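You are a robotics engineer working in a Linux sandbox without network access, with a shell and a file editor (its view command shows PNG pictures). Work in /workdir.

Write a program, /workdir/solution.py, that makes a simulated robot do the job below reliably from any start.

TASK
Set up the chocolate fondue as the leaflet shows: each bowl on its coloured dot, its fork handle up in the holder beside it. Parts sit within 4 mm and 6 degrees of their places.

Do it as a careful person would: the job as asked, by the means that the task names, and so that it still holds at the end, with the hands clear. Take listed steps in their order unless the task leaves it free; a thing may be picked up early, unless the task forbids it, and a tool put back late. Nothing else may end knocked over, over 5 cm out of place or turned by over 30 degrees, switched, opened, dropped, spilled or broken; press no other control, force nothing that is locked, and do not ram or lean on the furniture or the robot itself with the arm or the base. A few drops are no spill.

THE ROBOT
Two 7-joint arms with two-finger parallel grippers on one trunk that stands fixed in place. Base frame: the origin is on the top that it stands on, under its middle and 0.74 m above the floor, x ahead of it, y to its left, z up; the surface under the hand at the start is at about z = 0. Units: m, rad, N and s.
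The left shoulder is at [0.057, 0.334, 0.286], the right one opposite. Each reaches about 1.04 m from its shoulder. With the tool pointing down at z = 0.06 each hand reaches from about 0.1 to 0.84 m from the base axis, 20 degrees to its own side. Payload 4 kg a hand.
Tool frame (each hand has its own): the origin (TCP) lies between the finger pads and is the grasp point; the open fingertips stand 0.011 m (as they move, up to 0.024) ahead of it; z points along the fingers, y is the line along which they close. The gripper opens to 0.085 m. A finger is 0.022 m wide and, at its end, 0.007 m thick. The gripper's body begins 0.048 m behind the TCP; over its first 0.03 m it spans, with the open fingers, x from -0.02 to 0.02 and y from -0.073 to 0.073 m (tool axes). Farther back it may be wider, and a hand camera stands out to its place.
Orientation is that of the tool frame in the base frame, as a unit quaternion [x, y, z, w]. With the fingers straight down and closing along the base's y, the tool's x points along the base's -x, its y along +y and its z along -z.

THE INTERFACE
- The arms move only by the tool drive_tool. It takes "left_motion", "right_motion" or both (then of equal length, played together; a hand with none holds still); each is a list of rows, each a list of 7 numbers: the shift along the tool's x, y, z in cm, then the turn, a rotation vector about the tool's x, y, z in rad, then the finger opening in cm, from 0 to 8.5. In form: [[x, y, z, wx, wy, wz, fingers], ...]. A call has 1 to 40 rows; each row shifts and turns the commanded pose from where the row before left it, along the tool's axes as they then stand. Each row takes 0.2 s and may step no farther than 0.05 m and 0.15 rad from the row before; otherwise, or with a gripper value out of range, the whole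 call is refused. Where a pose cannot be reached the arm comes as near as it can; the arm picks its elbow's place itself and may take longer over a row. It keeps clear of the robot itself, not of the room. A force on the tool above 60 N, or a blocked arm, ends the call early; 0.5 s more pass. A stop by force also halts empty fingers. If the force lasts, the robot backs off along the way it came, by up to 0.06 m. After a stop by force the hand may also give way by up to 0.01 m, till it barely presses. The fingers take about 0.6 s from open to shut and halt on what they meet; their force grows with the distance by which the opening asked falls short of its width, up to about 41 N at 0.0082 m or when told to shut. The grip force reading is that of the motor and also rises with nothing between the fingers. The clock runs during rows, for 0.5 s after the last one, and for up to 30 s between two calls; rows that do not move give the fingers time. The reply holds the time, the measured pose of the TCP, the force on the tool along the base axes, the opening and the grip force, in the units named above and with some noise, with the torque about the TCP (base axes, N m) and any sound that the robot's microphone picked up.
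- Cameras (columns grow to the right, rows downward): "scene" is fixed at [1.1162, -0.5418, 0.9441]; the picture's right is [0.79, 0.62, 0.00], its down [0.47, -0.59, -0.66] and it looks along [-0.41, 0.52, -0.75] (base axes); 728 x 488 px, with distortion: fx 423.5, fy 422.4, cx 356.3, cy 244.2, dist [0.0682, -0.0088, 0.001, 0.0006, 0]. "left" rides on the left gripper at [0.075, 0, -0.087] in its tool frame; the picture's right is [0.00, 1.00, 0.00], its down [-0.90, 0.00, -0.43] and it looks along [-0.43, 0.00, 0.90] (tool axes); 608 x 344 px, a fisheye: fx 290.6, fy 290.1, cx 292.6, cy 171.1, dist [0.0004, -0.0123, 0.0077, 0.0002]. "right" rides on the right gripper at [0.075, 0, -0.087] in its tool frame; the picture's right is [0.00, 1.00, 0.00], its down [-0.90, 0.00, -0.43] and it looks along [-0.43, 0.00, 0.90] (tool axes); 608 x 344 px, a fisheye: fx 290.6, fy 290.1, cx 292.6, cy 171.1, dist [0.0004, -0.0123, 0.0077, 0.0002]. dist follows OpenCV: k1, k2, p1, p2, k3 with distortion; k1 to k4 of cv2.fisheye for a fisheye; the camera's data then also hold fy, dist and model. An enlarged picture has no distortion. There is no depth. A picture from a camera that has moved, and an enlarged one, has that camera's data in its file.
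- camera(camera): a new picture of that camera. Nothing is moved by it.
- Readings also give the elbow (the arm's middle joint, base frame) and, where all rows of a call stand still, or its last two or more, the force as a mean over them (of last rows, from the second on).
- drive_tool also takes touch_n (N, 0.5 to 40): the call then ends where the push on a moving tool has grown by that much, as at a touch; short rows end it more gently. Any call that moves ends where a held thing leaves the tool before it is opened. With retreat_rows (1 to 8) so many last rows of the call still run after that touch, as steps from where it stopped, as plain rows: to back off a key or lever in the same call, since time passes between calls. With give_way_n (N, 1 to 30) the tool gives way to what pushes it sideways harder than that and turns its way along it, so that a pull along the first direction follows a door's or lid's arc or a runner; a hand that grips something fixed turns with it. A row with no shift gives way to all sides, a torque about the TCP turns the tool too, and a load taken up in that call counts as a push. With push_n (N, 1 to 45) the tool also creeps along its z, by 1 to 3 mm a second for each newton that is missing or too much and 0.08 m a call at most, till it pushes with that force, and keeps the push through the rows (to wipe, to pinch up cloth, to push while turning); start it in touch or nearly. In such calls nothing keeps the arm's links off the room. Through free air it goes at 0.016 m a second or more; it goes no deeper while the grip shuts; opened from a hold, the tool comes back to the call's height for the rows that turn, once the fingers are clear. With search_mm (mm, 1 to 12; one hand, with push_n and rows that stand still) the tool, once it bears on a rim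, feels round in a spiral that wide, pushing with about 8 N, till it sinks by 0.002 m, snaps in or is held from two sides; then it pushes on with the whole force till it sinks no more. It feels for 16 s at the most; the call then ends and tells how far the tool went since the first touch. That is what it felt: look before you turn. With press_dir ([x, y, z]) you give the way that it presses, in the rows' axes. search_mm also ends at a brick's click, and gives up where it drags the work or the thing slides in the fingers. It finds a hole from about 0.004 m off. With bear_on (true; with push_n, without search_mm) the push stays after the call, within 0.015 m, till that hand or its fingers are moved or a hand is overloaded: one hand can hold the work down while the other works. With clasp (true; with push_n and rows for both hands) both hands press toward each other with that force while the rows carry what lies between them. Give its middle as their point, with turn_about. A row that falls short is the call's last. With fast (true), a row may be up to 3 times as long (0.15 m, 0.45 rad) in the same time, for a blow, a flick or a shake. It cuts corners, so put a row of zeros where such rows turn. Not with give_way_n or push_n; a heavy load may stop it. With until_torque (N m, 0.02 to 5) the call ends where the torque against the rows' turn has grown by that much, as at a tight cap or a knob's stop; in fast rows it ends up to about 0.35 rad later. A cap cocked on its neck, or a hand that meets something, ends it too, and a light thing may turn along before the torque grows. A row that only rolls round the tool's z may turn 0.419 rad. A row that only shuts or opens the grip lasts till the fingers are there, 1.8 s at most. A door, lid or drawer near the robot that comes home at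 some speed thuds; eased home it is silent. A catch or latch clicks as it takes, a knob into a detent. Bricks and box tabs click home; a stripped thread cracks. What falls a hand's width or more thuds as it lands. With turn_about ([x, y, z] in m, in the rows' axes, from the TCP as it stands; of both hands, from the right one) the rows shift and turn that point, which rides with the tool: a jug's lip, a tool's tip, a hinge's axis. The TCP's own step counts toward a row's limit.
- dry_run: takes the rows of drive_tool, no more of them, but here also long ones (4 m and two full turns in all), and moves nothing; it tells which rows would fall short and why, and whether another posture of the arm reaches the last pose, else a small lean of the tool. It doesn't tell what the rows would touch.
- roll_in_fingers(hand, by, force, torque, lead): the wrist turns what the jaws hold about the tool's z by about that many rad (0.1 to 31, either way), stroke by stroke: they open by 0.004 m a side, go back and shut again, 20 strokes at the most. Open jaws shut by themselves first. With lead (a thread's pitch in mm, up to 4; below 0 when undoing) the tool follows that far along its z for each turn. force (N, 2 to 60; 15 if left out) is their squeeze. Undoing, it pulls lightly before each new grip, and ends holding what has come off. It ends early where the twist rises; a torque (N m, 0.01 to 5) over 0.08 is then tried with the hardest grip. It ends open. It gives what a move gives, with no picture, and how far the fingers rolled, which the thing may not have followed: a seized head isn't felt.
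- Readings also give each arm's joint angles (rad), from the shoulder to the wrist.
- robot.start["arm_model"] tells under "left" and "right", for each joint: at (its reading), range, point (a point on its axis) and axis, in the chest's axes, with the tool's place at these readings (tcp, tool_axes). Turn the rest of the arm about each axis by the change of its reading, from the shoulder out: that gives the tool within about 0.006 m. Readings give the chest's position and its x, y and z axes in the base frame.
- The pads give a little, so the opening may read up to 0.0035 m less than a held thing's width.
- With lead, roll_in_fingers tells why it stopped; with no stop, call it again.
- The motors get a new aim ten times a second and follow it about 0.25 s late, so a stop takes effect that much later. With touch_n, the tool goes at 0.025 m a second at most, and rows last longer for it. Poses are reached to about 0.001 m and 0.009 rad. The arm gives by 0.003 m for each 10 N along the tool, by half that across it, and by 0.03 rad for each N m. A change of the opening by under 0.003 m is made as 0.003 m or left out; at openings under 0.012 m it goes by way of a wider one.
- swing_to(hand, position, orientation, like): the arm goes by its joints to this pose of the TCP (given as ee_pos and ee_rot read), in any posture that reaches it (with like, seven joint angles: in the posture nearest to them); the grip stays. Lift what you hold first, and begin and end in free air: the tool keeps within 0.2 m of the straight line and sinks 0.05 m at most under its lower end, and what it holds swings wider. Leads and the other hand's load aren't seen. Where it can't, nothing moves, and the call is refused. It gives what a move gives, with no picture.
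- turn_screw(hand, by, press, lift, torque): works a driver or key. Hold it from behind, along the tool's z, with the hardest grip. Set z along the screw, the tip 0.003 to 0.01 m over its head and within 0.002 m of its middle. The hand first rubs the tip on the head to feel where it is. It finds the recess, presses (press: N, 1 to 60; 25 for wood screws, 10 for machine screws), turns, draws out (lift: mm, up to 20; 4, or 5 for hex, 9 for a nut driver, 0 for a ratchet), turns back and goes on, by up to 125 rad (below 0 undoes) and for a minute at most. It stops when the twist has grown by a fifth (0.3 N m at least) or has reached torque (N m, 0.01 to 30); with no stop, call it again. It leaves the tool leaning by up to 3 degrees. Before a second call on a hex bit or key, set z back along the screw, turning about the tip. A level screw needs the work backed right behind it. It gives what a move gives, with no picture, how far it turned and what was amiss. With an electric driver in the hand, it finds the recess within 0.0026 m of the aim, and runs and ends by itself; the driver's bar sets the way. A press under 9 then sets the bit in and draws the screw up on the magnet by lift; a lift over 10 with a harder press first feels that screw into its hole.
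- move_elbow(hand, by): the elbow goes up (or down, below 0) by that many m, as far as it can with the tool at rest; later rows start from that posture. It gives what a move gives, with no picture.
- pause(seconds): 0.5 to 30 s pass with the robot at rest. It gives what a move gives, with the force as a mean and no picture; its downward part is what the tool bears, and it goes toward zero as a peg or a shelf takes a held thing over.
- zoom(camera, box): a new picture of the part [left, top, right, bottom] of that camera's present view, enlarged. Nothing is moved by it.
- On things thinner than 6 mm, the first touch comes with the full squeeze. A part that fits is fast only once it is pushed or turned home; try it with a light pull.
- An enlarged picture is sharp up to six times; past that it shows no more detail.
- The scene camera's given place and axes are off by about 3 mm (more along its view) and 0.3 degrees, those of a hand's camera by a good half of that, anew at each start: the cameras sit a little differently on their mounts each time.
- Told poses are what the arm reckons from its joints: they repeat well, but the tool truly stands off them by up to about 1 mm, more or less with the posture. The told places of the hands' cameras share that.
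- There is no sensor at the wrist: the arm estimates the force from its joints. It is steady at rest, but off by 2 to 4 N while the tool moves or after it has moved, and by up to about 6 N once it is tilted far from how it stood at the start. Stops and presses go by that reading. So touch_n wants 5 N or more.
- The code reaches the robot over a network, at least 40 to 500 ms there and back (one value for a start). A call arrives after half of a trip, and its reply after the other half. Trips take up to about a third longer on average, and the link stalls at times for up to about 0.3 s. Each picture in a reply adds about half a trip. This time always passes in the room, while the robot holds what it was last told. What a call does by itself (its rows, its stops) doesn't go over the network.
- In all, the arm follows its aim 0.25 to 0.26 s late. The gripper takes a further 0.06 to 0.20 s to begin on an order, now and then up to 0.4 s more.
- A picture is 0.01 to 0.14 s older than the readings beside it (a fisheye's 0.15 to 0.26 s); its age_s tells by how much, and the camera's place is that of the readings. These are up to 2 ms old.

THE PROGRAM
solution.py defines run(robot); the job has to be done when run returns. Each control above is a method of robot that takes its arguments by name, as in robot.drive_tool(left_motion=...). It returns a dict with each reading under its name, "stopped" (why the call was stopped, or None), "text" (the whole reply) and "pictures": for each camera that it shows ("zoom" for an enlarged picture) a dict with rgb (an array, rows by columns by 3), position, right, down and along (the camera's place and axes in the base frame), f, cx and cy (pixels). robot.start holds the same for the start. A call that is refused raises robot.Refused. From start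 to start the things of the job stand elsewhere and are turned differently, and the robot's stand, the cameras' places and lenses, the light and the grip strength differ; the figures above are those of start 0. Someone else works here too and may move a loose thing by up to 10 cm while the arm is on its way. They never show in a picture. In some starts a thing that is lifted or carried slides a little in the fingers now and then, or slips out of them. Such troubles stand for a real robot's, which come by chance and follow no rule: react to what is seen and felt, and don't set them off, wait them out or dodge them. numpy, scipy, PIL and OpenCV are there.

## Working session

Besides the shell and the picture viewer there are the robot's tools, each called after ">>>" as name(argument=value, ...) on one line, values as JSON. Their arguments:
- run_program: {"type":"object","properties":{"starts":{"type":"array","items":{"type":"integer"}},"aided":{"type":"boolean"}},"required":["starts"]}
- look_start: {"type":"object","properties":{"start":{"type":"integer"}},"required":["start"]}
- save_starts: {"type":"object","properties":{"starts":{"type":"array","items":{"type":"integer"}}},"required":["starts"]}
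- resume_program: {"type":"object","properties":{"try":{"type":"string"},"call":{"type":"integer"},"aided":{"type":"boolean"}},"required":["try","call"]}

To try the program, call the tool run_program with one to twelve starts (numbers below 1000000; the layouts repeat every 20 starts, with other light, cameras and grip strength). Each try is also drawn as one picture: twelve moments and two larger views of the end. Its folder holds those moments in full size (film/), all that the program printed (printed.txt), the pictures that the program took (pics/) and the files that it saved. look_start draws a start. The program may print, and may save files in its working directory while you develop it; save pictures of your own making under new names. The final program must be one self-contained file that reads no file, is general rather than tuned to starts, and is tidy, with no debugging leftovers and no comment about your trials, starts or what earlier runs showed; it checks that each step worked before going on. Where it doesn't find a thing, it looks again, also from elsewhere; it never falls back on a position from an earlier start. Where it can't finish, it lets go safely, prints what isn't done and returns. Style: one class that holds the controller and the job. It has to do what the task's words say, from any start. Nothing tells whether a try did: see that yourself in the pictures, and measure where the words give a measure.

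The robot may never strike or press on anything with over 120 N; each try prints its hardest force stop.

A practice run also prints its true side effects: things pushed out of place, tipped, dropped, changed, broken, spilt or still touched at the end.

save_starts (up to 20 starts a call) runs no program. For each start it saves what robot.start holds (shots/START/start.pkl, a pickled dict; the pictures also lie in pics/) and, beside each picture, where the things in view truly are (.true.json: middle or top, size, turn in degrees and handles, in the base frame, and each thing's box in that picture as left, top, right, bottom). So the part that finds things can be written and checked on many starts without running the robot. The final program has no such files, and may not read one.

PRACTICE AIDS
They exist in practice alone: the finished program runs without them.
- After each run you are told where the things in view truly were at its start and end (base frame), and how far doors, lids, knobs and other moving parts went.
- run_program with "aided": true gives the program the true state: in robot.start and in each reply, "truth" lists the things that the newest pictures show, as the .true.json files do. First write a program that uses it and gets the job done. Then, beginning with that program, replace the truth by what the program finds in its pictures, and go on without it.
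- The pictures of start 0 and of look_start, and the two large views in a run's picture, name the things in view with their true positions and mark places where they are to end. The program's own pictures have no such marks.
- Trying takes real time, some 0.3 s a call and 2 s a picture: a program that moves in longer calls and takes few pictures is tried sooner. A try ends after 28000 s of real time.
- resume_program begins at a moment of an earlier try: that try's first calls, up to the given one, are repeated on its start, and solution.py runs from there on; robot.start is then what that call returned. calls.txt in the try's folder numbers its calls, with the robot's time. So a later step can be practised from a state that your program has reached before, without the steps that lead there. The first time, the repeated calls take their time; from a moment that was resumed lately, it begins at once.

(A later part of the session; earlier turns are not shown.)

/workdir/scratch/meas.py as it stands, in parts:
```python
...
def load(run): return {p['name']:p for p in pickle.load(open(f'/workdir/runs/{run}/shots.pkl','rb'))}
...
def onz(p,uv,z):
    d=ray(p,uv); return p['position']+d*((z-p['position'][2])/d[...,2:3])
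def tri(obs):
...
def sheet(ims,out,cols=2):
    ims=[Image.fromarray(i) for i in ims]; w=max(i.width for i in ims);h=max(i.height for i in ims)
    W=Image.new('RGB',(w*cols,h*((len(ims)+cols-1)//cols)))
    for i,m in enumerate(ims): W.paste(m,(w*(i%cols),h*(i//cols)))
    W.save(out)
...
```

View /workdir/scratch/a.png

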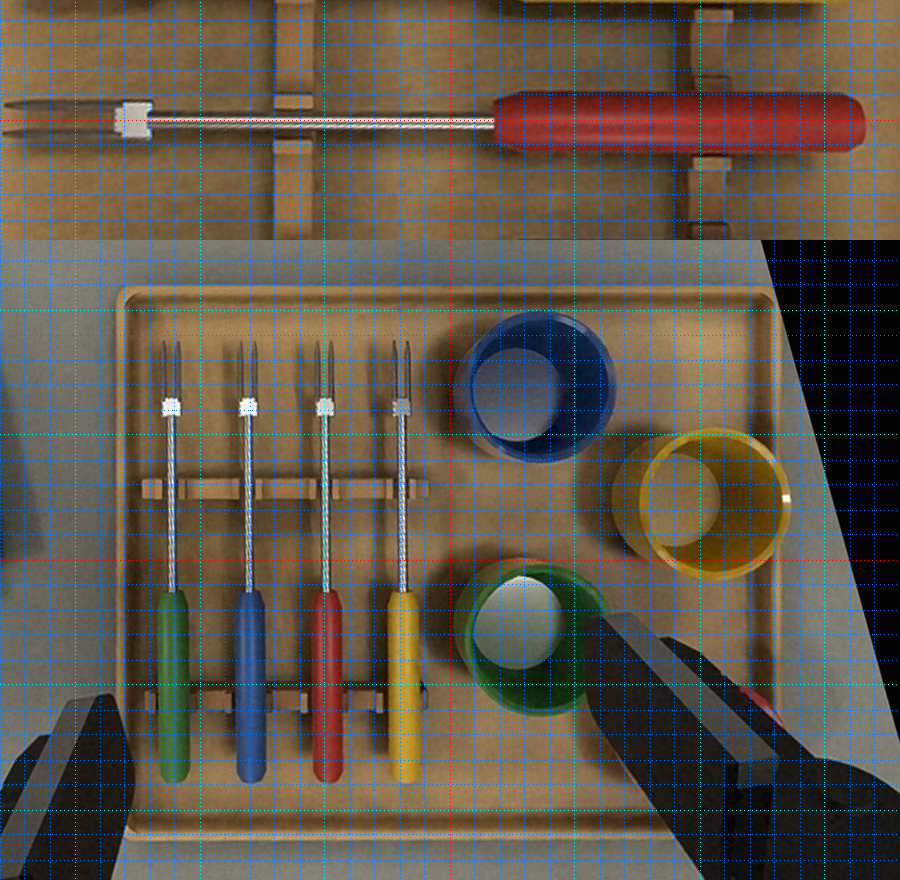

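```bash
cd /workdir; mkdir -p src; cat > src/a_shapes.py <<'E'
"""Set up the chocolate fondue in the leaflet's order: tealight, legs, ring, pot, bowls, forks.

Every thing is found by fitting its outline to the edges in a picture. The hand cameras are
calibrated on the board first. Each part is looked at before it is gripped, measured again in the
fingers above its place, lowered by touch, and checked after it is let go.
Poses are 4 x 4 matrices; lengths are in metres, except in the shape tables, which use millimetres.
"""
import cv2
import numpy as np
from scipy.spatial import cKDTree
from scipy.spatial.transform import Rotation

MM = 0.001
HANDS = ("left", "right")
SIDE = {"left": 1.0, "right": -1.0}
OTHER = {"left": "right", "right": "left"}


# ---------------------------------------------------------------- rigid motions

def rigid(shift=(0, 0, 0), turn=(0, 0, 0)):
    """Pose(s) from a shift and a rotation vector."""
    shift, turn = np.broadcast_arrays(np.asarray(shift, float), np.asarray(turn, float))
    pose = np.zeros(shift.shape[:-1] + (4, 4))
    axes = Rotation.from_rotvec(turn.reshape(-1, 3).copy()).as_matrix()
    pose[..., :3, :3] = axes.reshape(shift.shape + (3,))
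    pose[..., :3, 3] = shift
    pose[..., 3, 3] = 1
    return pose


def about(axis, angle):
    """Turn(s) about axis 0, 1 or 2."""
    return rigid(turn=np.multiply.outer(angle, np.eye(3)[axis]))


def along(axis, length):
    """Shift(s) along axis 0, 1 or 2."""
    return rigid(np.multiply.outer(length, np.eye(3)[axis]))


def invert(pose):
    back = np.zeros_like(pose)
    back[..., :3, :3] = np.swapaxes(pose[..., :3, :3], -1, -2)
    back[..., :3, 3] = -np.einsum("...ji,...j->...i", pose[..., :3, :3], pose[..., :3, 3])
    back[..., 3, 3] = 1
    return back


def apply(pose, points):
    return points @ np.swapaxes(pose[..., :3, :3], -1, -2) + pose[..., None, :3, 3]


def turn_of(pose):
    vectors = Rotation.from_matrix(pose[..., :3, :3].reshape(-1, 3, 3)).as_rotvec()
    return vectors.reshape(pose.shape[:-2] + (3,))


def length(vectors):
    return np.sqrt((vectors * vectors).sum(-1))


def apart(a, b):
    """Distance and angle between poses."""
    return length(a[..., :3, 3] - b[..., :3, 3]), length(turn_of(invert(a) @ b))


def blend(a, b, shares):
    """Poses on the straight way from a to b."""
    step = invert(a) @ b
    return a @ rigid(np.multiply.outer(shares, step[:3, 3]), np.multiply.outer(shares, turn_of(step)))


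def full_turn(count):
    return np.arange(count) * 2 * np.pi / count


DOWN = about(1, np.pi)


# ---------------------------------------------------------------- shapes
# A shape has its z along its axis and its origin in the middle of its foot. It consists of
#   edges:  rows of point, direction and the normals of the two faces that meet there,
#   walls:  rows of x, y, z, radius and side, for the outline of round walls,
#   spots:  rows of colour, points and weight: where a colour shows (or, below 0, does not),
#   tubes:  x, y, inner and outer radius, lower and upper z; and boxes: middle and half sizes.

def circle(r, z, count, x=0.0, y=0.0):
    angles = full_turn(count) + 0.05
    return np.stack([x + r * np.cos(angles), y + r * np.sin(angles), np.full(count, float(z))], 1)


def rim(r, z, count, x=0.0, y=0.0, face=1, wall=1):
    """A round edge between a face (1 up, -1 down, 0 hidden) and a wall (1 outer, -1 inner, 0 hidden)."""
    out = circle(1, 0, count)
    return np.hstack([circle(r, z, count, x, y) * MM, np.cross([0, 0, 1], out),
                      np.tile([0, 0, face], (count, 1)), wall * out])


def border(half_x, half_y, z, count, x=0.0, y=0.0):
    """The four upper edges of a box."""
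    rows = []
    for out, side in ((np.array([1, 0, 0]), np.array([0, 1, 0])), (np.array([0, 1, 0]), np.array([1, 0, 0]))):
        for sign in (-1, 1):
            for share in np.linspace(-0.88, 0.88, count):
                point = (sign * out + share * side) * [half_x, half_y, 0] + [x, y, z]
                rows.append([*point * MM, *side, 0, 0, 1, 0, 0, 0])
    return np.array(rows)


def wall(r, low, high, count, x=0.0, y=0.0):
    return np.array([[x * MM, y * MM, z * MM, r * MM, side]
                     for z in np.linspace(low, high, count) for side in (-1, 1)])


def rod(low, high, count, x=0.0, y=0.0):
    return np.array([[x, y, z] for z in np.linspace(low, high, count)])


def make_shape(edges, spots, walls=(), tubes=(), boxes=(), middle=0.0):
    return dict(edges=np.vstack(edges), walls=np.vstack([np.zeros((0, 5)), *walls]),
                spots=[(colour, np.array(points) * MM, weight) for colour, points, weight in spots],
                tubes=np.array(tubes, float).reshape(-1, 6) * MM,
                boxes=np.array(boxes, float).reshape(-1, 6) * MM, middle=middle * MM)


BOARD_TOP = 18
DOTS = {"green": (-40, -112), "red": (40, -112), "yellow": (-40, 112), "blue": (40, 112)}
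HOLDERS = {colour: (76 * np.sign(x), 70 * np.sign(y)) for colour, (x, y) in DOTS.items()}
SOCKETS = [(55.4 * np.cos(a), 55.4 * np.sin(a)) for a in full_turn(3) + np.pi]
LEG_CUPS = [(85, y) for y in (17, 64, 111)]

BOARD = make_shape(
    edges=[rim(23, 24, 24), border(94.5, 149.5, 17.2, 8)]
    + [rim(r, z, 20, *at, wall=0) for at in DOTS.values() for r, z in ((12, 18), (26, 23))]
    + [rim(r, z, 14, *at, wall=0) for at in SOCKETS for r, z in ((9.5, 34), (6.4, 32.5))]
    + [rim(r, z, 14, *at, wall=0) for at in HOLDERS.values() for r, z in ((7.7, 63), (5.2, 61.5))],
    walls=[wall(7.7, 28, 56, 4, *at) for at in HOLDERS.values()],
    spots=[(colour, circle(6, 18, 3, *at), 0.25) for colour, at in DOTS.items()],
    tubes=[(0, 0, 19.5, 23, 0, 24)] + [(*at, 22.5, 26, 0, 23) for at in DOTS.values()]
    + [(*at, 0, 9.5, 0, 34) for at in SOCKETS] + [(*at, 0, 7.7, 0, 63) for at in HOLDERS.values()],
    boxes=[(0, 0, 9, 95, 150, 9)], middle=18)


def tray_shape(edges, tubes=(), boxes=()):
    rims = [(s * 110, 0, 7, 2.5, 135, 8) for s in (-1, 1)] + [(0, s * 132.5, 7, 112.5, 2.5, 8) for s in (-1, 1)]
    floor = [(x, y, 5) for x in (-95, -30, 30, 95) for y in (-120, -40, 40, 120)]
    around = [(x, y, 0) for x in (-130, 130) for y in (-100, 0, 100)]
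    return make_shape(edges=[border(112.3, 134.8, 13, 14), *edges], tubes=tubes,
                      spots=[("wood", floor, 1), ("wood", around, -0.5)],
                      boxes=[(0, 0, 0, 112.5, 135, 5), *rims, *boxes], middle=13)


POT_TRAY = tray_shape([rim(11, 25, 10, *at) for at in LEG_CUPS], tubes=[(*at, 7.5, 11, 0, 25) for at in LEG_CUPS])
FORK_TRAY = tray_shape([border(4, 58, 21, 8, x, -66)[:16] for x in (-28, 54)],
                       boxes=[(x, -66, 12, 4, 58, 12) for x in (-28, 54)])

TEALIGHT = make_shape(
    edges=[rim(18, 14, 40, wall=0), rim(19, 14, 40), rim(19, 0, 24, face=-1)],
    spots=[("pink", circle(13, 14, 8), 1), ("pink", circle(26, 14, 8), -0.7)],
    tubes=[(0, 0, 0, 19, 0, 15)], middle=10)

LEG = make_shape(
    edges=[rim(6, 75, 20), rim(4, 85.8, 14), rim(6, 1, 24, face=-1)],
    walls=[wall(6, 4, 73, 24), wall(4, 78, 85, 4)],
    spots=[("black", rod(25, 68, 7), 1), ("black", rod(82, 86, 2), -0.2),
           ("black", np.vstack([circle(16, z, 4) for z in (40, 60)]), -0.6)],
    tubes=[(0, 0, 0, 6, 0, 87)], middle=50)

RING = make_shape(
    edges=[rim(48.3, 9, 48), rim(42.3, 9, 48, wall=0), rim(48.3, 0, 36, face=0), rim(42.3, 0, 36, face=0, wall=-1)]
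    + [rim(7.7, 9, 18, *at) for at in SOCKETS] + [rim(4.7, 8, 10, *at, wall=0) for at in SOCKETS],
    spots=[("black", circle(45.3, 7, 12), 0.7), ("black", circle(33, 7, 6), -0.7),
           ("black", np.vstack([circle(5.5, 7, 3, *at) for at in SOCKETS]), 0.3)],
    tubes=[(0, 0, 42.3, 48.3, 0, 9)] + [(*at, 0, 7.7, 0, 9) for at in SOCKETS], middle=7)

POT = make_shape(
    edges=[rim(46.8, 61, 56), rim(42.7, 60, 56, wall=0), rim(47, 24, 32, face=-1)],
    walls=[wall(47, 28, 57, 5)],
    spots=[("cream", circle(45, 61, 10), 0.6), ("cream", circle(36, 52, 6), 0.4)],
    tubes=[(0, 0, 43, 47, 0, 61), (0, 0, 0, 43, 0, 26)], middle=50)


def bowl_shape(colour):
    return make_shape(
        edges=[rim(27.9, 35, 48), rim(24.7, 34, 48, wall=0), rim(28, 11, 28, face=-1)],
        walls=[wall(28, 14, 32, 4)],
        spots=[(colour, circle(26, 34, 10), 1), (colour, circle(40, 30, 8), -0.5)],
        tubes=[(0, 0, 0, 28, 0, 35)], middle=28)


def fork_shape(colour):
    return make_shape(
        edges=[rim(4.3, 96, 20, face=-1), rim(4, 171, 20)],
        walls=[wall(6, 103, 166, 16), wall(1.7, 33, 93, 14), wall(1.1, 4, 20, 4, 0, -2.8), wall(1.1, 4, 20, 4, 0, 2.8)],
        spots=[(colour, rod(100, 167, 8), 1), (colour, np.vstack([rod(84, 90, 2), rod(178, 184, 2)]), -0.5),
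               (colour, np.vstack([circle(15, z, 4) for z in (115, 150)]), -0.4)],
        tubes=[(0, 0, 0, 6, 96, 171), (0, 0, 0, 3.5, 0, 96)], middle=130)
E
cat > src/b_vision.py <<'E'


# ---------------------------------------------------------------- pictures

EDGE_BINS = 10
EDGE_ANGLE_WEIGHT = 3.0
# Hue (degrees), its width, and the least strength of each colour, in log ratios to the grey table.
HUES = {"red": (3, 15, 0.55), "pink": (25, 16, 0.25), "green": (-143, 30, 0.25), "blue": (125, 30, 0.25),
        "yellow": (-82, 12, 0.7), "wood": (-58, 16, 0.3), "cream": (-58, 35, 0.06)}


def pixels(view, points):
    """Where points, given in the camera's axes, show in its picture."""
    x, y, z = points[..., 0], points[..., 1], np.maximum(points[..., 2], 0.005)
    k = view.get("dist")
    if view.get("model") == "fisheye":
        r = np.hypot(x, y) + 1e-12
        t = np.arctan2(r, z)
        scale = t * np.polyval([*k[::-1], 1], t * t) / r
        u, v = x * scale, y * scale
    else:
        u, v = x / z, y / z
        if k is not None:
            r2 = np.minimum(u * u + v * v, 2.0)
            scale = 1 + r2 * (k[0] + r2 * (k[1] + r2 * k[4]))
            u, v = (u * scale + 2 * k[2] * u * v + k[3] * (r2 + 2 * u * u),
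                    v * scale + 2 * k[3] * u * v + k[2] * (r2 + 2 * v * v))
    return np.stack([view["cx"] + view["f"] * u, view["cy"] + view.get("fy", view["f"]) * v], -1)


def told_pose(picture):
    pose = np.eye(4)
    axes = np.column_stack([picture["right"], picture["down"], picture["along"]])
    pose[:3, :3] = Rotation.from_matrix(axes).as_matrix()
    pose[:3, 3] = picture["position"]
    return pose


def colour_ratios(rgb):
    smooth = cv2.GaussianBlur(rgb.astype(np.float32), (0, 0), 1.0) + 4
    return np.log(smooth[..., 0] / smooth[..., 1]), np.log(smooth[..., 2] / smooth[..., 1]), smooth.mean(-1)


def colour_cast(rgb):
    red, blue, light = colour_ratios(rgb)
    grey = (abs(red) < 0.2) & (abs(blue) < 0.25) & (light > 70) & (light < 235)
    return (np.median(red[grey]), np.median(blue[grey])) if grey.mean() > 0.03 else (0.04, -0.07)


def likeness(view, colour):
    """For each pixel, how much it looks like the colour, from 0 to 1."""
    maps = view["maps"]
    if "ratios" not in maps:
        maps["ratios"] = colour_ratios(view["rgb"])
    if colour not in maps:
        red, blue, light = maps["ratios"]
        red, blue = red - view["cast"][0], blue - view["cast"][1]
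        strength = np.hypot(red, blue)
        usual = np.median(light[view["free"]])
        if colour == "black":
            like = np.clip((0.95 - light / usual) / 0.4, 0, 1) * np.clip((0.5 - strength) / 0.25, 0, 1)
        else:
            hue, width, least = HUES[colour]
            off = (np.degrees(np.arctan2(blue, red)) - hue + 180) % 360 - 180
            like = np.exp(-0.5 * (off / width) ** 4) * np.clip(2.5 * strength / least - 1.5, 0, 1)
            if colour == "cream":
                like *= np.clip((0.55 - strength) / 0.2, 0, 1) * np.clip(2.5 * light / usual - 1.5, 0, 1)
        maps[colour] = like.astype(np.float32)
    return maps[colour]


def edge_key(places, angles):
    return np.concatenate([places, EDGE_ANGLE_WEIGHT * np.stack([np.cos(2 * angles), np.sin(2 * angles)], -1)], -1)


def edges_of(view):
    """The picture's edges: a search tree of their places and directions, and distance maps by direction."""
    maps = view["maps"]
    if "edges" not in maps:
        smooth = cv2.GaussianBlur(view["rgb"].astype(np.float32), (0, 0), view["blur"])
        gx, gy = cv2.Scharr(smooth, -1, 1, 0) / 32, cv2.Scharr(smooth, -1, 0, 1) / 32
        xx, xy, yy = (gx * gx).sum(-1), (gx * gy).sum(-1), (gy * gy).sum(-1)
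        size = np.sqrt(np.hypot(xx - yy, 2 * xy))
        angle = 0.5 * np.arctan2(2 * xy, xx - yy)
        least = np.maximum(0.016 * (smooth.mean(-1) + 25), 2.6 * np.median(size))
        rows, cols = np.indices(size.shape, dtype=np.float32)
        ahead, behind = (cv2.remap(size, cols + s * np.cos(angle), rows + s * np.sin(angle), cv2.INTER_LINEAR,
                                   borderMode=cv2.BORDER_REPLICATE) for s in (1, -1))
        crest = (size > ahead) & (size >= behind) & (size > least) & view["free"]
        _, labels, stats, _ = cv2.connectedComponentsWithStats(crest.astype(np.uint8))
        crest &= stats[labels, cv2.CC_STAT_AREA] >= 7
        crest[0, 0] = True
        nudge = 0.5 * (ahead - behind)[crest] / np.maximum((2 * size - ahead - behind)[crest], 1e-6)
        found = angle[crest]
        places = np.stack([cols[crest] + nudge * np.cos(found), rows[crest] + nudge * np.sin(found)], 1)
        distances = []
        for middle in np.arange(EDGE_BINS) * np.pi / EDGE_BINS:
            alike = crest & (abs(np.cos(angle - middle)) > np.cos(0.36))
            distances.append(cv2.distanceTransform((~alike).astype(np.uint8), cv2.DIST_L2, 3))
        maps["edges"] = cKDTree(edge_key(places, found)), np.array(distances)
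    return maps["edges"]


def cells(view, places):
    """Row and column of picture places, and whether they are in the picture and not behind the own hand."""
    height, width = view["free"].shape
    cols, rows = np.rint(np.clip(places, -5, 5000)).astype(int).T
    inside = (cols > 1) & (cols < width - 2) & (rows > 1) & (rows < height - 2)
    rows, cols = (rows * inside).T, (cols * inside).T
    return rows, cols, inside.T & view["free"][rows, cols]


def outline(shape, view, relative):
    """The outline of a shape at poses in the camera's axes.

    Gives its points, their places, normal directions and metres per pixel, and which face the camera.
    """
    eye = invert(relative)[:, None, :3, 3]
    edges, walls = shape["edges"], shape["walls"]
    sight = eye - edges[:, :3]
    facing = np.maximum((sight * edges[:, 6:9]).sum(-1), (sight * edges[:, 9:]).sum(-1)) > 0
    off = eye[..., :2] - walls[:, :2]
    share = walls[:, 3] / np.maximum(length(off), 1e-6)
    bearing = np.arctan2(off[..., 1], off[..., 0]) + walls[:, 4] * np.arccos(np.minimum(share, 1))
    sides = walls[:, :3] + walls[:, 3:4] * np.stack([np.cos(bearing), np.sin(bearing), 0 * bearing], -1)
    points = np.concatenate([np.broadcast_to(edges[:, :3], sight.shape), sides], 1)
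    ways = np.vstack([edges[:, 3:6], np.tile([0, 0, 1.0], (len(walls), 1))])
    seen = apply(relative, points)
    places = pixels(view, seen)
    way = pixels(view, apply(relative, points + 0.3 * MM * ways)) - places
    angles = np.arctan2(way[..., 0], -way[..., 1])
    return points, places, angles, np.maximum(seen[..., 2], 0.02) / view["f"], np.hstack([facing, share < 0.9])


def paint_score(shape, view, poses):
    """How well the colours in the picture agree with the shape at each pose."""
    relative = invert(view["pose"]) @ poses
    score = 0.0
    for colour, points, weight in shape["spots"]:
        rows, cols, visible = cells(view, pixels(view, apply(relative, points)))
        shown = np.maximum(visible.sum(1), 0.5 * len(points))
        score = score + weight * (likeness(view, colour)[rows, cols] * visible).sum(1) / shown
    return score


def edge_score(shape, view, poses, slack=0.0):
    """The share of the shape's outline in view that lies on edges of the picture, and the share in view."""
    _, places, angles, scale, facing = outline(shape, view, invert(view["pose"]) @ poses)
    rows, cols, visible = cells(view, places)
    visible &= facing
    bins = np.rint(angles * EDGE_BINS / np.pi).astype(int) % EDGE_BINS
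    off = edges_of(view)[1][bins, rows, cols] / np.maximum(max(slack, 0.3 * MM) / scale, 1.5)
    count = visible.sum(1)
    on_edge = (np.exp(-0.5 * off * off) * visible).sum(1)
    return on_edge / np.maximum(count, 0.3 * facing.sum(1) + 1), count / (facing.sum(1) + 1)


def moved(base, pivot, change):
    return pivot @ rigid(change[..., :3], change[..., 3:6]) @ invert(pivot) @ base


def settle(shape, views, base, pivot, change, spread, reach):
    """Draw the shape onto the nearest edges, from several starts at once.

    A change is a shift and a turn in the pivot's axes; six more numbers move the camera on its
    mount. The spread tells how large each of them is expected to be, with 0 for those that are fixed.
    """
    free = np.flatnonzero(spread)
    probes = np.vstack([np.zeros(len(spread)), 1e-5 * np.eye(len(spread))[free]])
    change = change.copy()
    for gate in np.r_[np.geomspace(max(reach, 0.4 * MM), 0.3 * MM, 8), [0.3 * MM] * 3]:
        trials = change + probes[:, None]
        poses = moved(base, pivot, trials)
        mount = rigid(trials[..., 6:9], trials[..., 9:]) if len(spread) > 6 else np.eye(4)
        matrix = np.tile(np.diag(spread[free] ** -2.0), (len(change), 1, 1))
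        pull = -change[:, free] / spread[free] ** 2
        for view in views:
            relative = invert(view["pose"] @ mount) @ poses
            points, places, angles, scale, facing = outline(shape, view, relative[0])
            tree = edges_of(view)[0]
            nearest = tree.data[tree.query(edge_key(np.clip(places, -999, 4999), angles))[1]]
            normal = np.stack([np.cos(angles), np.sin(angles)], -1) * scale[..., None]
            off = ((nearest[..., :2] - places) * normal).sum(-1)
            width = np.maximum(gate, 1.1 * scale)
            alike = length(nearest[..., 2:] - edge_key(places, angles)[..., 2:]) < EDGE_ANGLE_WEIGHT
            near = length(nearest[..., :2] - places) * scale < 2.5 * width
            weight = (cells(view, places)[2] & facing & alike & near) / (1 + (2 * off / width) ** 2) ** 2
            weight = weight / (0.5 * width) ** 2 * 20 / len(points[0])
            slope = ((pixels(view, apply(relative[1:], points)) - places) * normal).sum(-1) / 1e-5
            matrix += np.einsum("ikp,kp,jkp->kij", slope, weight, slope)
            pull += np.einsum("ikp,kp->ki", slope, weight * off)
        change[:, free] += np.linalg.solve(matrix, pull[..., None])[..., 0]
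    return change


def rate(shape, views, poses, slack=0.0):
    """Edge agreement, colour agreement and share in view of poses, over several pictures."""
    edge, shown = np.array([edge_score(shape, view, poses, slack) for view in views]).transpose(1, 0, 2)
    paint = np.array([paint_score(shape, view, poses) for view in views])
    weight = (shown + 1e-3) / (shown + 1e-3).sum(0)
    return (edge * weight).sum(0), (paint * weight).sum(0), shown.max(0)


def best_of(shape, views, poses, penalty=0.0):
    edge, paint, shown = rate(shape, views, poses)
    best = np.argmax(edge + 0.4 * paint - penalty)
    return dict(pose=poses[best], edge=edge[best], paint=paint[best], shown=shown[best],
                score=edge[best] + 0.4 * paint[best])


def middle_of(shape, pose):
    return pose[..., :3, 3] + shape["middle"] * pose[..., :3, 2]


def fit(shape, views, guess, spread, pivot=None, tries=900):
    """The pose near a guess that agrees best with the pictures."""
    spread = np.asarray(spread, float)
    pivot = rigid(middle_of(shape, guess)) if pivot is None else pivot
    changes = np.random.default_rng(0).normal(size=(tries, 6)) * spread
    changes[:tries // 3] *= 0.35
    changes[0] = 0
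    reach = max(0.35 * spread[:3].max(), 0.015 * spread[3:].max(), 0.7 * MM)
    edge, paint, _ = rate(shape, views, moved(guess, pivot, changes), 0.6 * reach)
    chosen = np.r_[0, np.argsort(-edge - 0.4 * paint)[:15]]
    changes = settle(shape, views, guess, pivot, changes[chosen], spread, reach)
    penalty = 0.003 * ((changes / np.maximum(spread, 1e-9)) ** 2).sum(1)
    return best_of(shape, views, moved(guess, pivot, changes), penalty)


def scan(shape, view, rest, turns, area, spread, step=4 * MM):
    """Search an area (middle, half size) for a shape in a resting pose; the distinct finds, best first."""
    (x, y), half = area
    ticks = np.arange(-half, half + step / 2, step)
    grid = np.stack(np.meshgrid(x + ticks, y + ticks, [0.0]), -1).reshape(-1, 3)
    centre = middle_of(shape, rest)
    rest = rigid([-centre[0], -centre[1], 0]) @ rest
    grid = grid[cells(view, pixels(view, apply(invert(view["pose"]), grid + [0, 0, centre[2]])))[2]]
    if not len(grid):
        return []
    pool, paints = [], []
    for turned in about(2, np.asarray(turns, float)) @ rest:
        poses = np.tile(turned, (len(grid), 1, 1))
        poses[:, :3, 3] += grid
        paint = paint_score(shape, view, poses)
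        keep = np.argsort(-paint)[:4000 // len(turns) + 60]
        pool.append(poses[keep])
        paints.append(paint[keep])
    pool, paints = np.concatenate(pool), np.concatenate(paints)
    pool = pool[np.argsort(-edge_score(shape, view, pool, 0.6 * step)[0] - 0.6 * paints)]
    starts = distinct(shape, pool[:600], 1.9 * step, 40)
    pivots = rigid(middle_of(shape, starts))
    changes = settle(shape, [view], starts, pivots, np.zeros((len(starts), 6)), np.asarray(spread, float), step)
    poses = moved(starts, pivots, changes)
    edge, paint, _ = rate(shape, [view], poses)
    poses = distinct(shape, poses[np.argsort(-edge - 0.4 * paint)], 0.02, 5, any_turn=True)
    return [best_of(shape, [view], pose[None]) for pose in poses]


def distinct(shape, poses, gap, most, any_turn=False):
    """The first poses of a ranking that differ from all before them."""
    kept = []
    while len(poses) and len(kept) < most:
        kept.append(poses[0])
        far = length(middle_of(shape, poses) - middle_of(shape, poses[0])) > gap
        poses = poses[far | ((apart(poses, poses[0])[1] > 0.3) & (not any_turn))]
    return np.array(kept)
E
cat > src/c_body.py <<'E'


# ---------------------------------------------------------------- the robot's body

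def fingertip(width):
    """How far the fingertips stand ahead of the TCP at an opening."""
    return 0.024 - 0.013 * (max(width - 0.01, 0) / 0.075) ** 2


def hand_blocks(width):
    """Corner points of the pieces of the gripper that its own camera sees, in the tool's axes."""
    half, tip = width / 2 / MM, fingertip(width) / MM
    joint = (58 + 0.2 * half, -62 - 0.5 * half)
    pieces = [(11.5, [(half, tip), (half + 7.5, tip), (half, tip - 39), (half + 7.5, tip - 39)]),
              (8.0, [(half + 7, tip - 6), (half + 15, tip - 6), (half + 7, tip - 39), (half + 15, tip - 39)]),
              (15.0, [(half + 3, tip - 37), (half + 34, tip - 37), (half + 34, tip - 55), (half + 3, tip - 52)]),
              (20.0, [(half + 1.5, tip - 40), (half + 14, tip - 37), (20, -76), (7, -76)]),
              (15.0, [(half + 17, tip - 46), (half + 34, tip - 42), (joint[0] + 9, joint[1]), (joint[0] - 12, joint[1])]),
              (16.0, [(0, -47), (24, -47), (42, -75), (0, -75)])]
    return [np.array([[x, side * y, z] for x in (-deep, deep) for y, z in corners]) * MM
            for deep, corners in pieces for side in (-1, 1)]


def hand_mask(view, width, mount):
    """Which pixels of a hand camera's picture the gripper leaves free."""
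    hidden = np.zeros(view["rgb"].shape[:2], np.uint8)
    for block in hand_blocks(width):
        corners = np.clip(pixels(view, apply(invert(mount), block)), -3000, 3000).astype(np.int32)
        cv2.fillConvexPoly(hidden, cv2.convexHull(corners), 1)
    return cv2.dilate(hidden, np.ones((5, 5), np.uint8)) == 0
E
cat > scratch/vt.py <<'E'
import sys,time,pickle; sys.path.insert(0,'/workdir/scratch')
from meas import load,sheet
exec(''.join(open(f'/workdir/src/{n}.py').read() for n in ['a_shapes','b_vision','c_body']))
MOUNT=np.eye(4); MOUNT[:3,:3]=np.column_stack([[0,1,0],[-.9025,0,-.4306],[-.4306,0,.9025]]); MOUNT[:3,3]=[.0752,0,-.0866]
def mkview(p,fixp=np.eye(4),w=None):
    v=dict(p); v['pose']=told_pose(p)@fixp; v['maps']={}; v['cast']=(0.03,-0.1); v['blur']=1.0
    v['free']=hand_mask(v,p.get('w',.085) if w is None else w,MOUNT@fixp) if p.get('cam')!='scene' else np.ones(p['rgb'].shape[:2],bool); return v
def draw(v,items,edges=True,scale=1):
    im=v['rgb'].copy(); im[~v['free']]=im[~v['free']]//2+np.array([0,0,70],'u1')
    if edges:
        d=edges_of(v)[0].data[:,:2]; d=np.clip(np.rint(d).astype(int),0,np.array(im.shape[1::-1])-1); im[d[:,1],d[:,0]]=(255,255,255)
    if scale!=1: im=cv2.resize(im,None,fx=scale,fy=scale,interpolation=cv2.INTER_AREA if scale<1 else cv2.INTER_LINEAR)
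    for sh,pose in items:
        _,u,a,s,f=outline(sh,v,(invert(v['pose'])@pose)[None])
        for q in u[0][f[0]]:
            if abs(q).max()<3000: cv2.circle(im,tuple(np.rint((q+.5)*scale-.5).astype(int)),1,(255,0,255),-1)
    return im
def show(n,r,frame=np.eye(4)):
    P=invert(frame)@r['pose']; print(n,np.round(P[:3,3]*1000,2),np.round(np.degrees(turn_of(P)),2),'e%.2f p%.2f s%.2f'%(r['edge'],r['paint'],r['shown']))
E
cat > scratch/t1.py <<'E'
exec(open('/workdir/scratch/vt.py').read())
S=load('003_start0'); c=np.load('scratch/camfix_r0.npy'); FX=rigid(c[:3],c[3:])
ims=[]; t=time.time()
v=mkview(S['b2'],FX); r=scan(BOARD,v,np.eye(4),full_turn(72),((.55,0),.15),[.01,.01,.003,0,0,.1],8*MM); print(time.time()-t); [show('board',x) for x in r[:2]]; ims.append(draw(v,[(BOARD,r[0]['pose'])]))
up=rigid([0,0,.005]); sp=[.01,.01,.002,0.003,0.003,.1]
v=mkview(S['ring0'],FX); t=time.time(); r=scan(RING,v,up,full_turn(24)[:8],((.63,-.3),.2),sp); print(time.time()-t); [show('ring',x) for x in r[:2]]; ims.append(draw(v,[(RING,r[0]['pose'])]))
v=mkview(S['pot0'],FX); r=scan(POT,v,up,[0],((.63,-.3),.2),sp); [show('pot',x) for x in r[:2]]; ims.append(draw(v,[(POT,r[0]['pose'])]))
v=mkview(S['legs0'],FX); r=scan(LEG,v,up,[0],((.63,-.3),.2),sp); [show('leg',x) for x in r[:4]]; ims.append(draw(v,[(LEG,x['pose']) for x in r[:3]]))
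v=mkview(S['fork0']); it=[]
for col in DOTS:
    t=time.time(); sh=fork_shape(col); r=scan(sh,v,rigid([0,0,.023])@about(1,np.pi/2),full_turn(36),((.65,.33),.2),sp); [show(col+' fork',x) for x in r[:2]]; it.append((sh,r[0]['pose']))
    sh=bowl_shape(col); r=scan(sh,v,up,[0],((.65,.33),.2),sp); [show(col+' bowl',x) for x in r[:2]]; it.append((sh,r[0]['pose'])); print(time.time()-t)
r=scan(FORK_TRAY,v,np.eye(4),full_turn(72),((.65,.33),.15),[.01,.01,.001,0,0,.1],10*MM); [show('tray',x) for x in r[:2]]; it.append((FORK_TRAY,r[0]['pose']))
ims.append(draw(v,it))
S4=load('004_start0'); v=mkview(S4['leg_above1'],FX); tool=v['pose']@invert(MOUNT@FX)
r=fit(LEG,[v],tool@rigid([0,0,.075])@DOWN,[.003,.0005,.003,.005,.06,0],tool@rigid([0,0,.012])); show('leg in hand',r,tool@DOWN); ims.append(draw(v,[(LEG,r['pose'])]))
sheet(ims,'scratch/a.png',3)
E
python3 scratch/t1.py
```

```text
1.6751899719238281
board [550.1   -5.54  -1.71] [0.   0.   4.41] e0.89 p1.00 s1.00
board [416.27 -59.72  -0.85] [ 0.    0.   79.36] e0.21 p0.25 s0.55
0.4664483070373535
ring [ 642.66 -270.39    4.99] [-0.01 -0.    1.71] e0.77 p0.99 s1.00
ring [ 722.   -235.73    4.88] [  0.     0.   105.08] e0.20 p0.28 s1.00
pot [ 721.06 -395.21    4.34] [ 0.01 -0.    0.  ] e0.87 p1.00 s0.99
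pot [ 721.36 -320.16    4.83] [ 0. -0.  0.] e0.19 p0.66 s0.65
leg [ 747.97 -213.96    4.38] [-0.01  0.02  0.  ] e0.70 p0.91 s0.99
leg [ 749.94 -260.72    4.  ] [-0.01 -0.01  0.  ] e0.67 p0.77 s0.99
leg [ 753.14 -308.44    4.91] [-0.07  0.03  0.  ] e0.55 p0.87 s0.99
leg [ 672.97 -304.9     4.78] [ 0. -0.  0.] e0.17 p0.39 s0.54
green fork [558.48 238.58  22.48] [ 6.67 89.82 -6.67] e0.72 p0.80 s0.99
green fork [784.66 484.22  23.01] [ 89.85  53.21 -89.85] e0.30 p0.82 s0.37
green bowl [690.02 357.55   4.54] [ 0. -0.  0.] e0.81 p0.97 s0.76
green bowl [650.72 428.04   4.67] [ 0.01 -0.    0.  ] e0.82 p0.00 s0.99
0.7462728023529053
red fork [566.31 298.19  22.49] [ 6.75 89.82 -6.75] e0.73 p0.79 s0.99
red fork [587.93 295.18  22.68] [ 6.85 89.81 -6.85] e0.51 p0.35 s0.99
red bowl [650.72 428.04   4.67] [ 0.01 -0.    0.  ] e0.82 p0.00 s0.99
red bowl [690.02 357.55   4.54] [ 0. -0.  0.] e0.81 p0.00 s0.76
0.6327831745147705
yellow fork [574.37 327.22  22.72] [ 6.79 89.81 -6.8 ] e0.65 p0.80 s0.99
yellow fork [542.73 476.77  22.93] [ 7.87 89.75 -7.87] e0.39 p0.47 s0.84
yellow bowl [650.72 428.04   4.67] [ 0.01 -0.    0.  ] e0.82 p0.99 s0.99
yellow bowl [686.6  354.43   4.88] [-0. -0.  0.] e0.53 p0.15 s0.79
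0.5948002338409424
blue fork [563.36 268.21  23.01] [ 7.99 89.74 -7.99] e0.48 p0.87 s0.99
blue fork [571.92 500.48  23.  ] [ 68.43  69.82 -68.43] e0.49 p0.35 s0.84
blue bowl [598.58 372.31   3.83] [0. 0. 0.] e0.86 p1.00 s0.99
blue bowl [650.72 428.04   4.67] [ 0.01 -0.    0.  ] e0.82 p0.00 s0.99
0.5756402015686035
tray [6.6024e+02 3.3109e+02 2.3000e-01] [ 0.    0.   -9.69] e0.55 p0.72 s0.88
tray [ 6.7974e+02  4.4965e+02 -3.6000e-01] [ 0.    0.   -8.87] e0.46 p0.68 s0.57
leg in hand [  0.5   -0.43 -76.24] [-0.16  0.51  0.  ] e0.95 p0.55 s0.44
```

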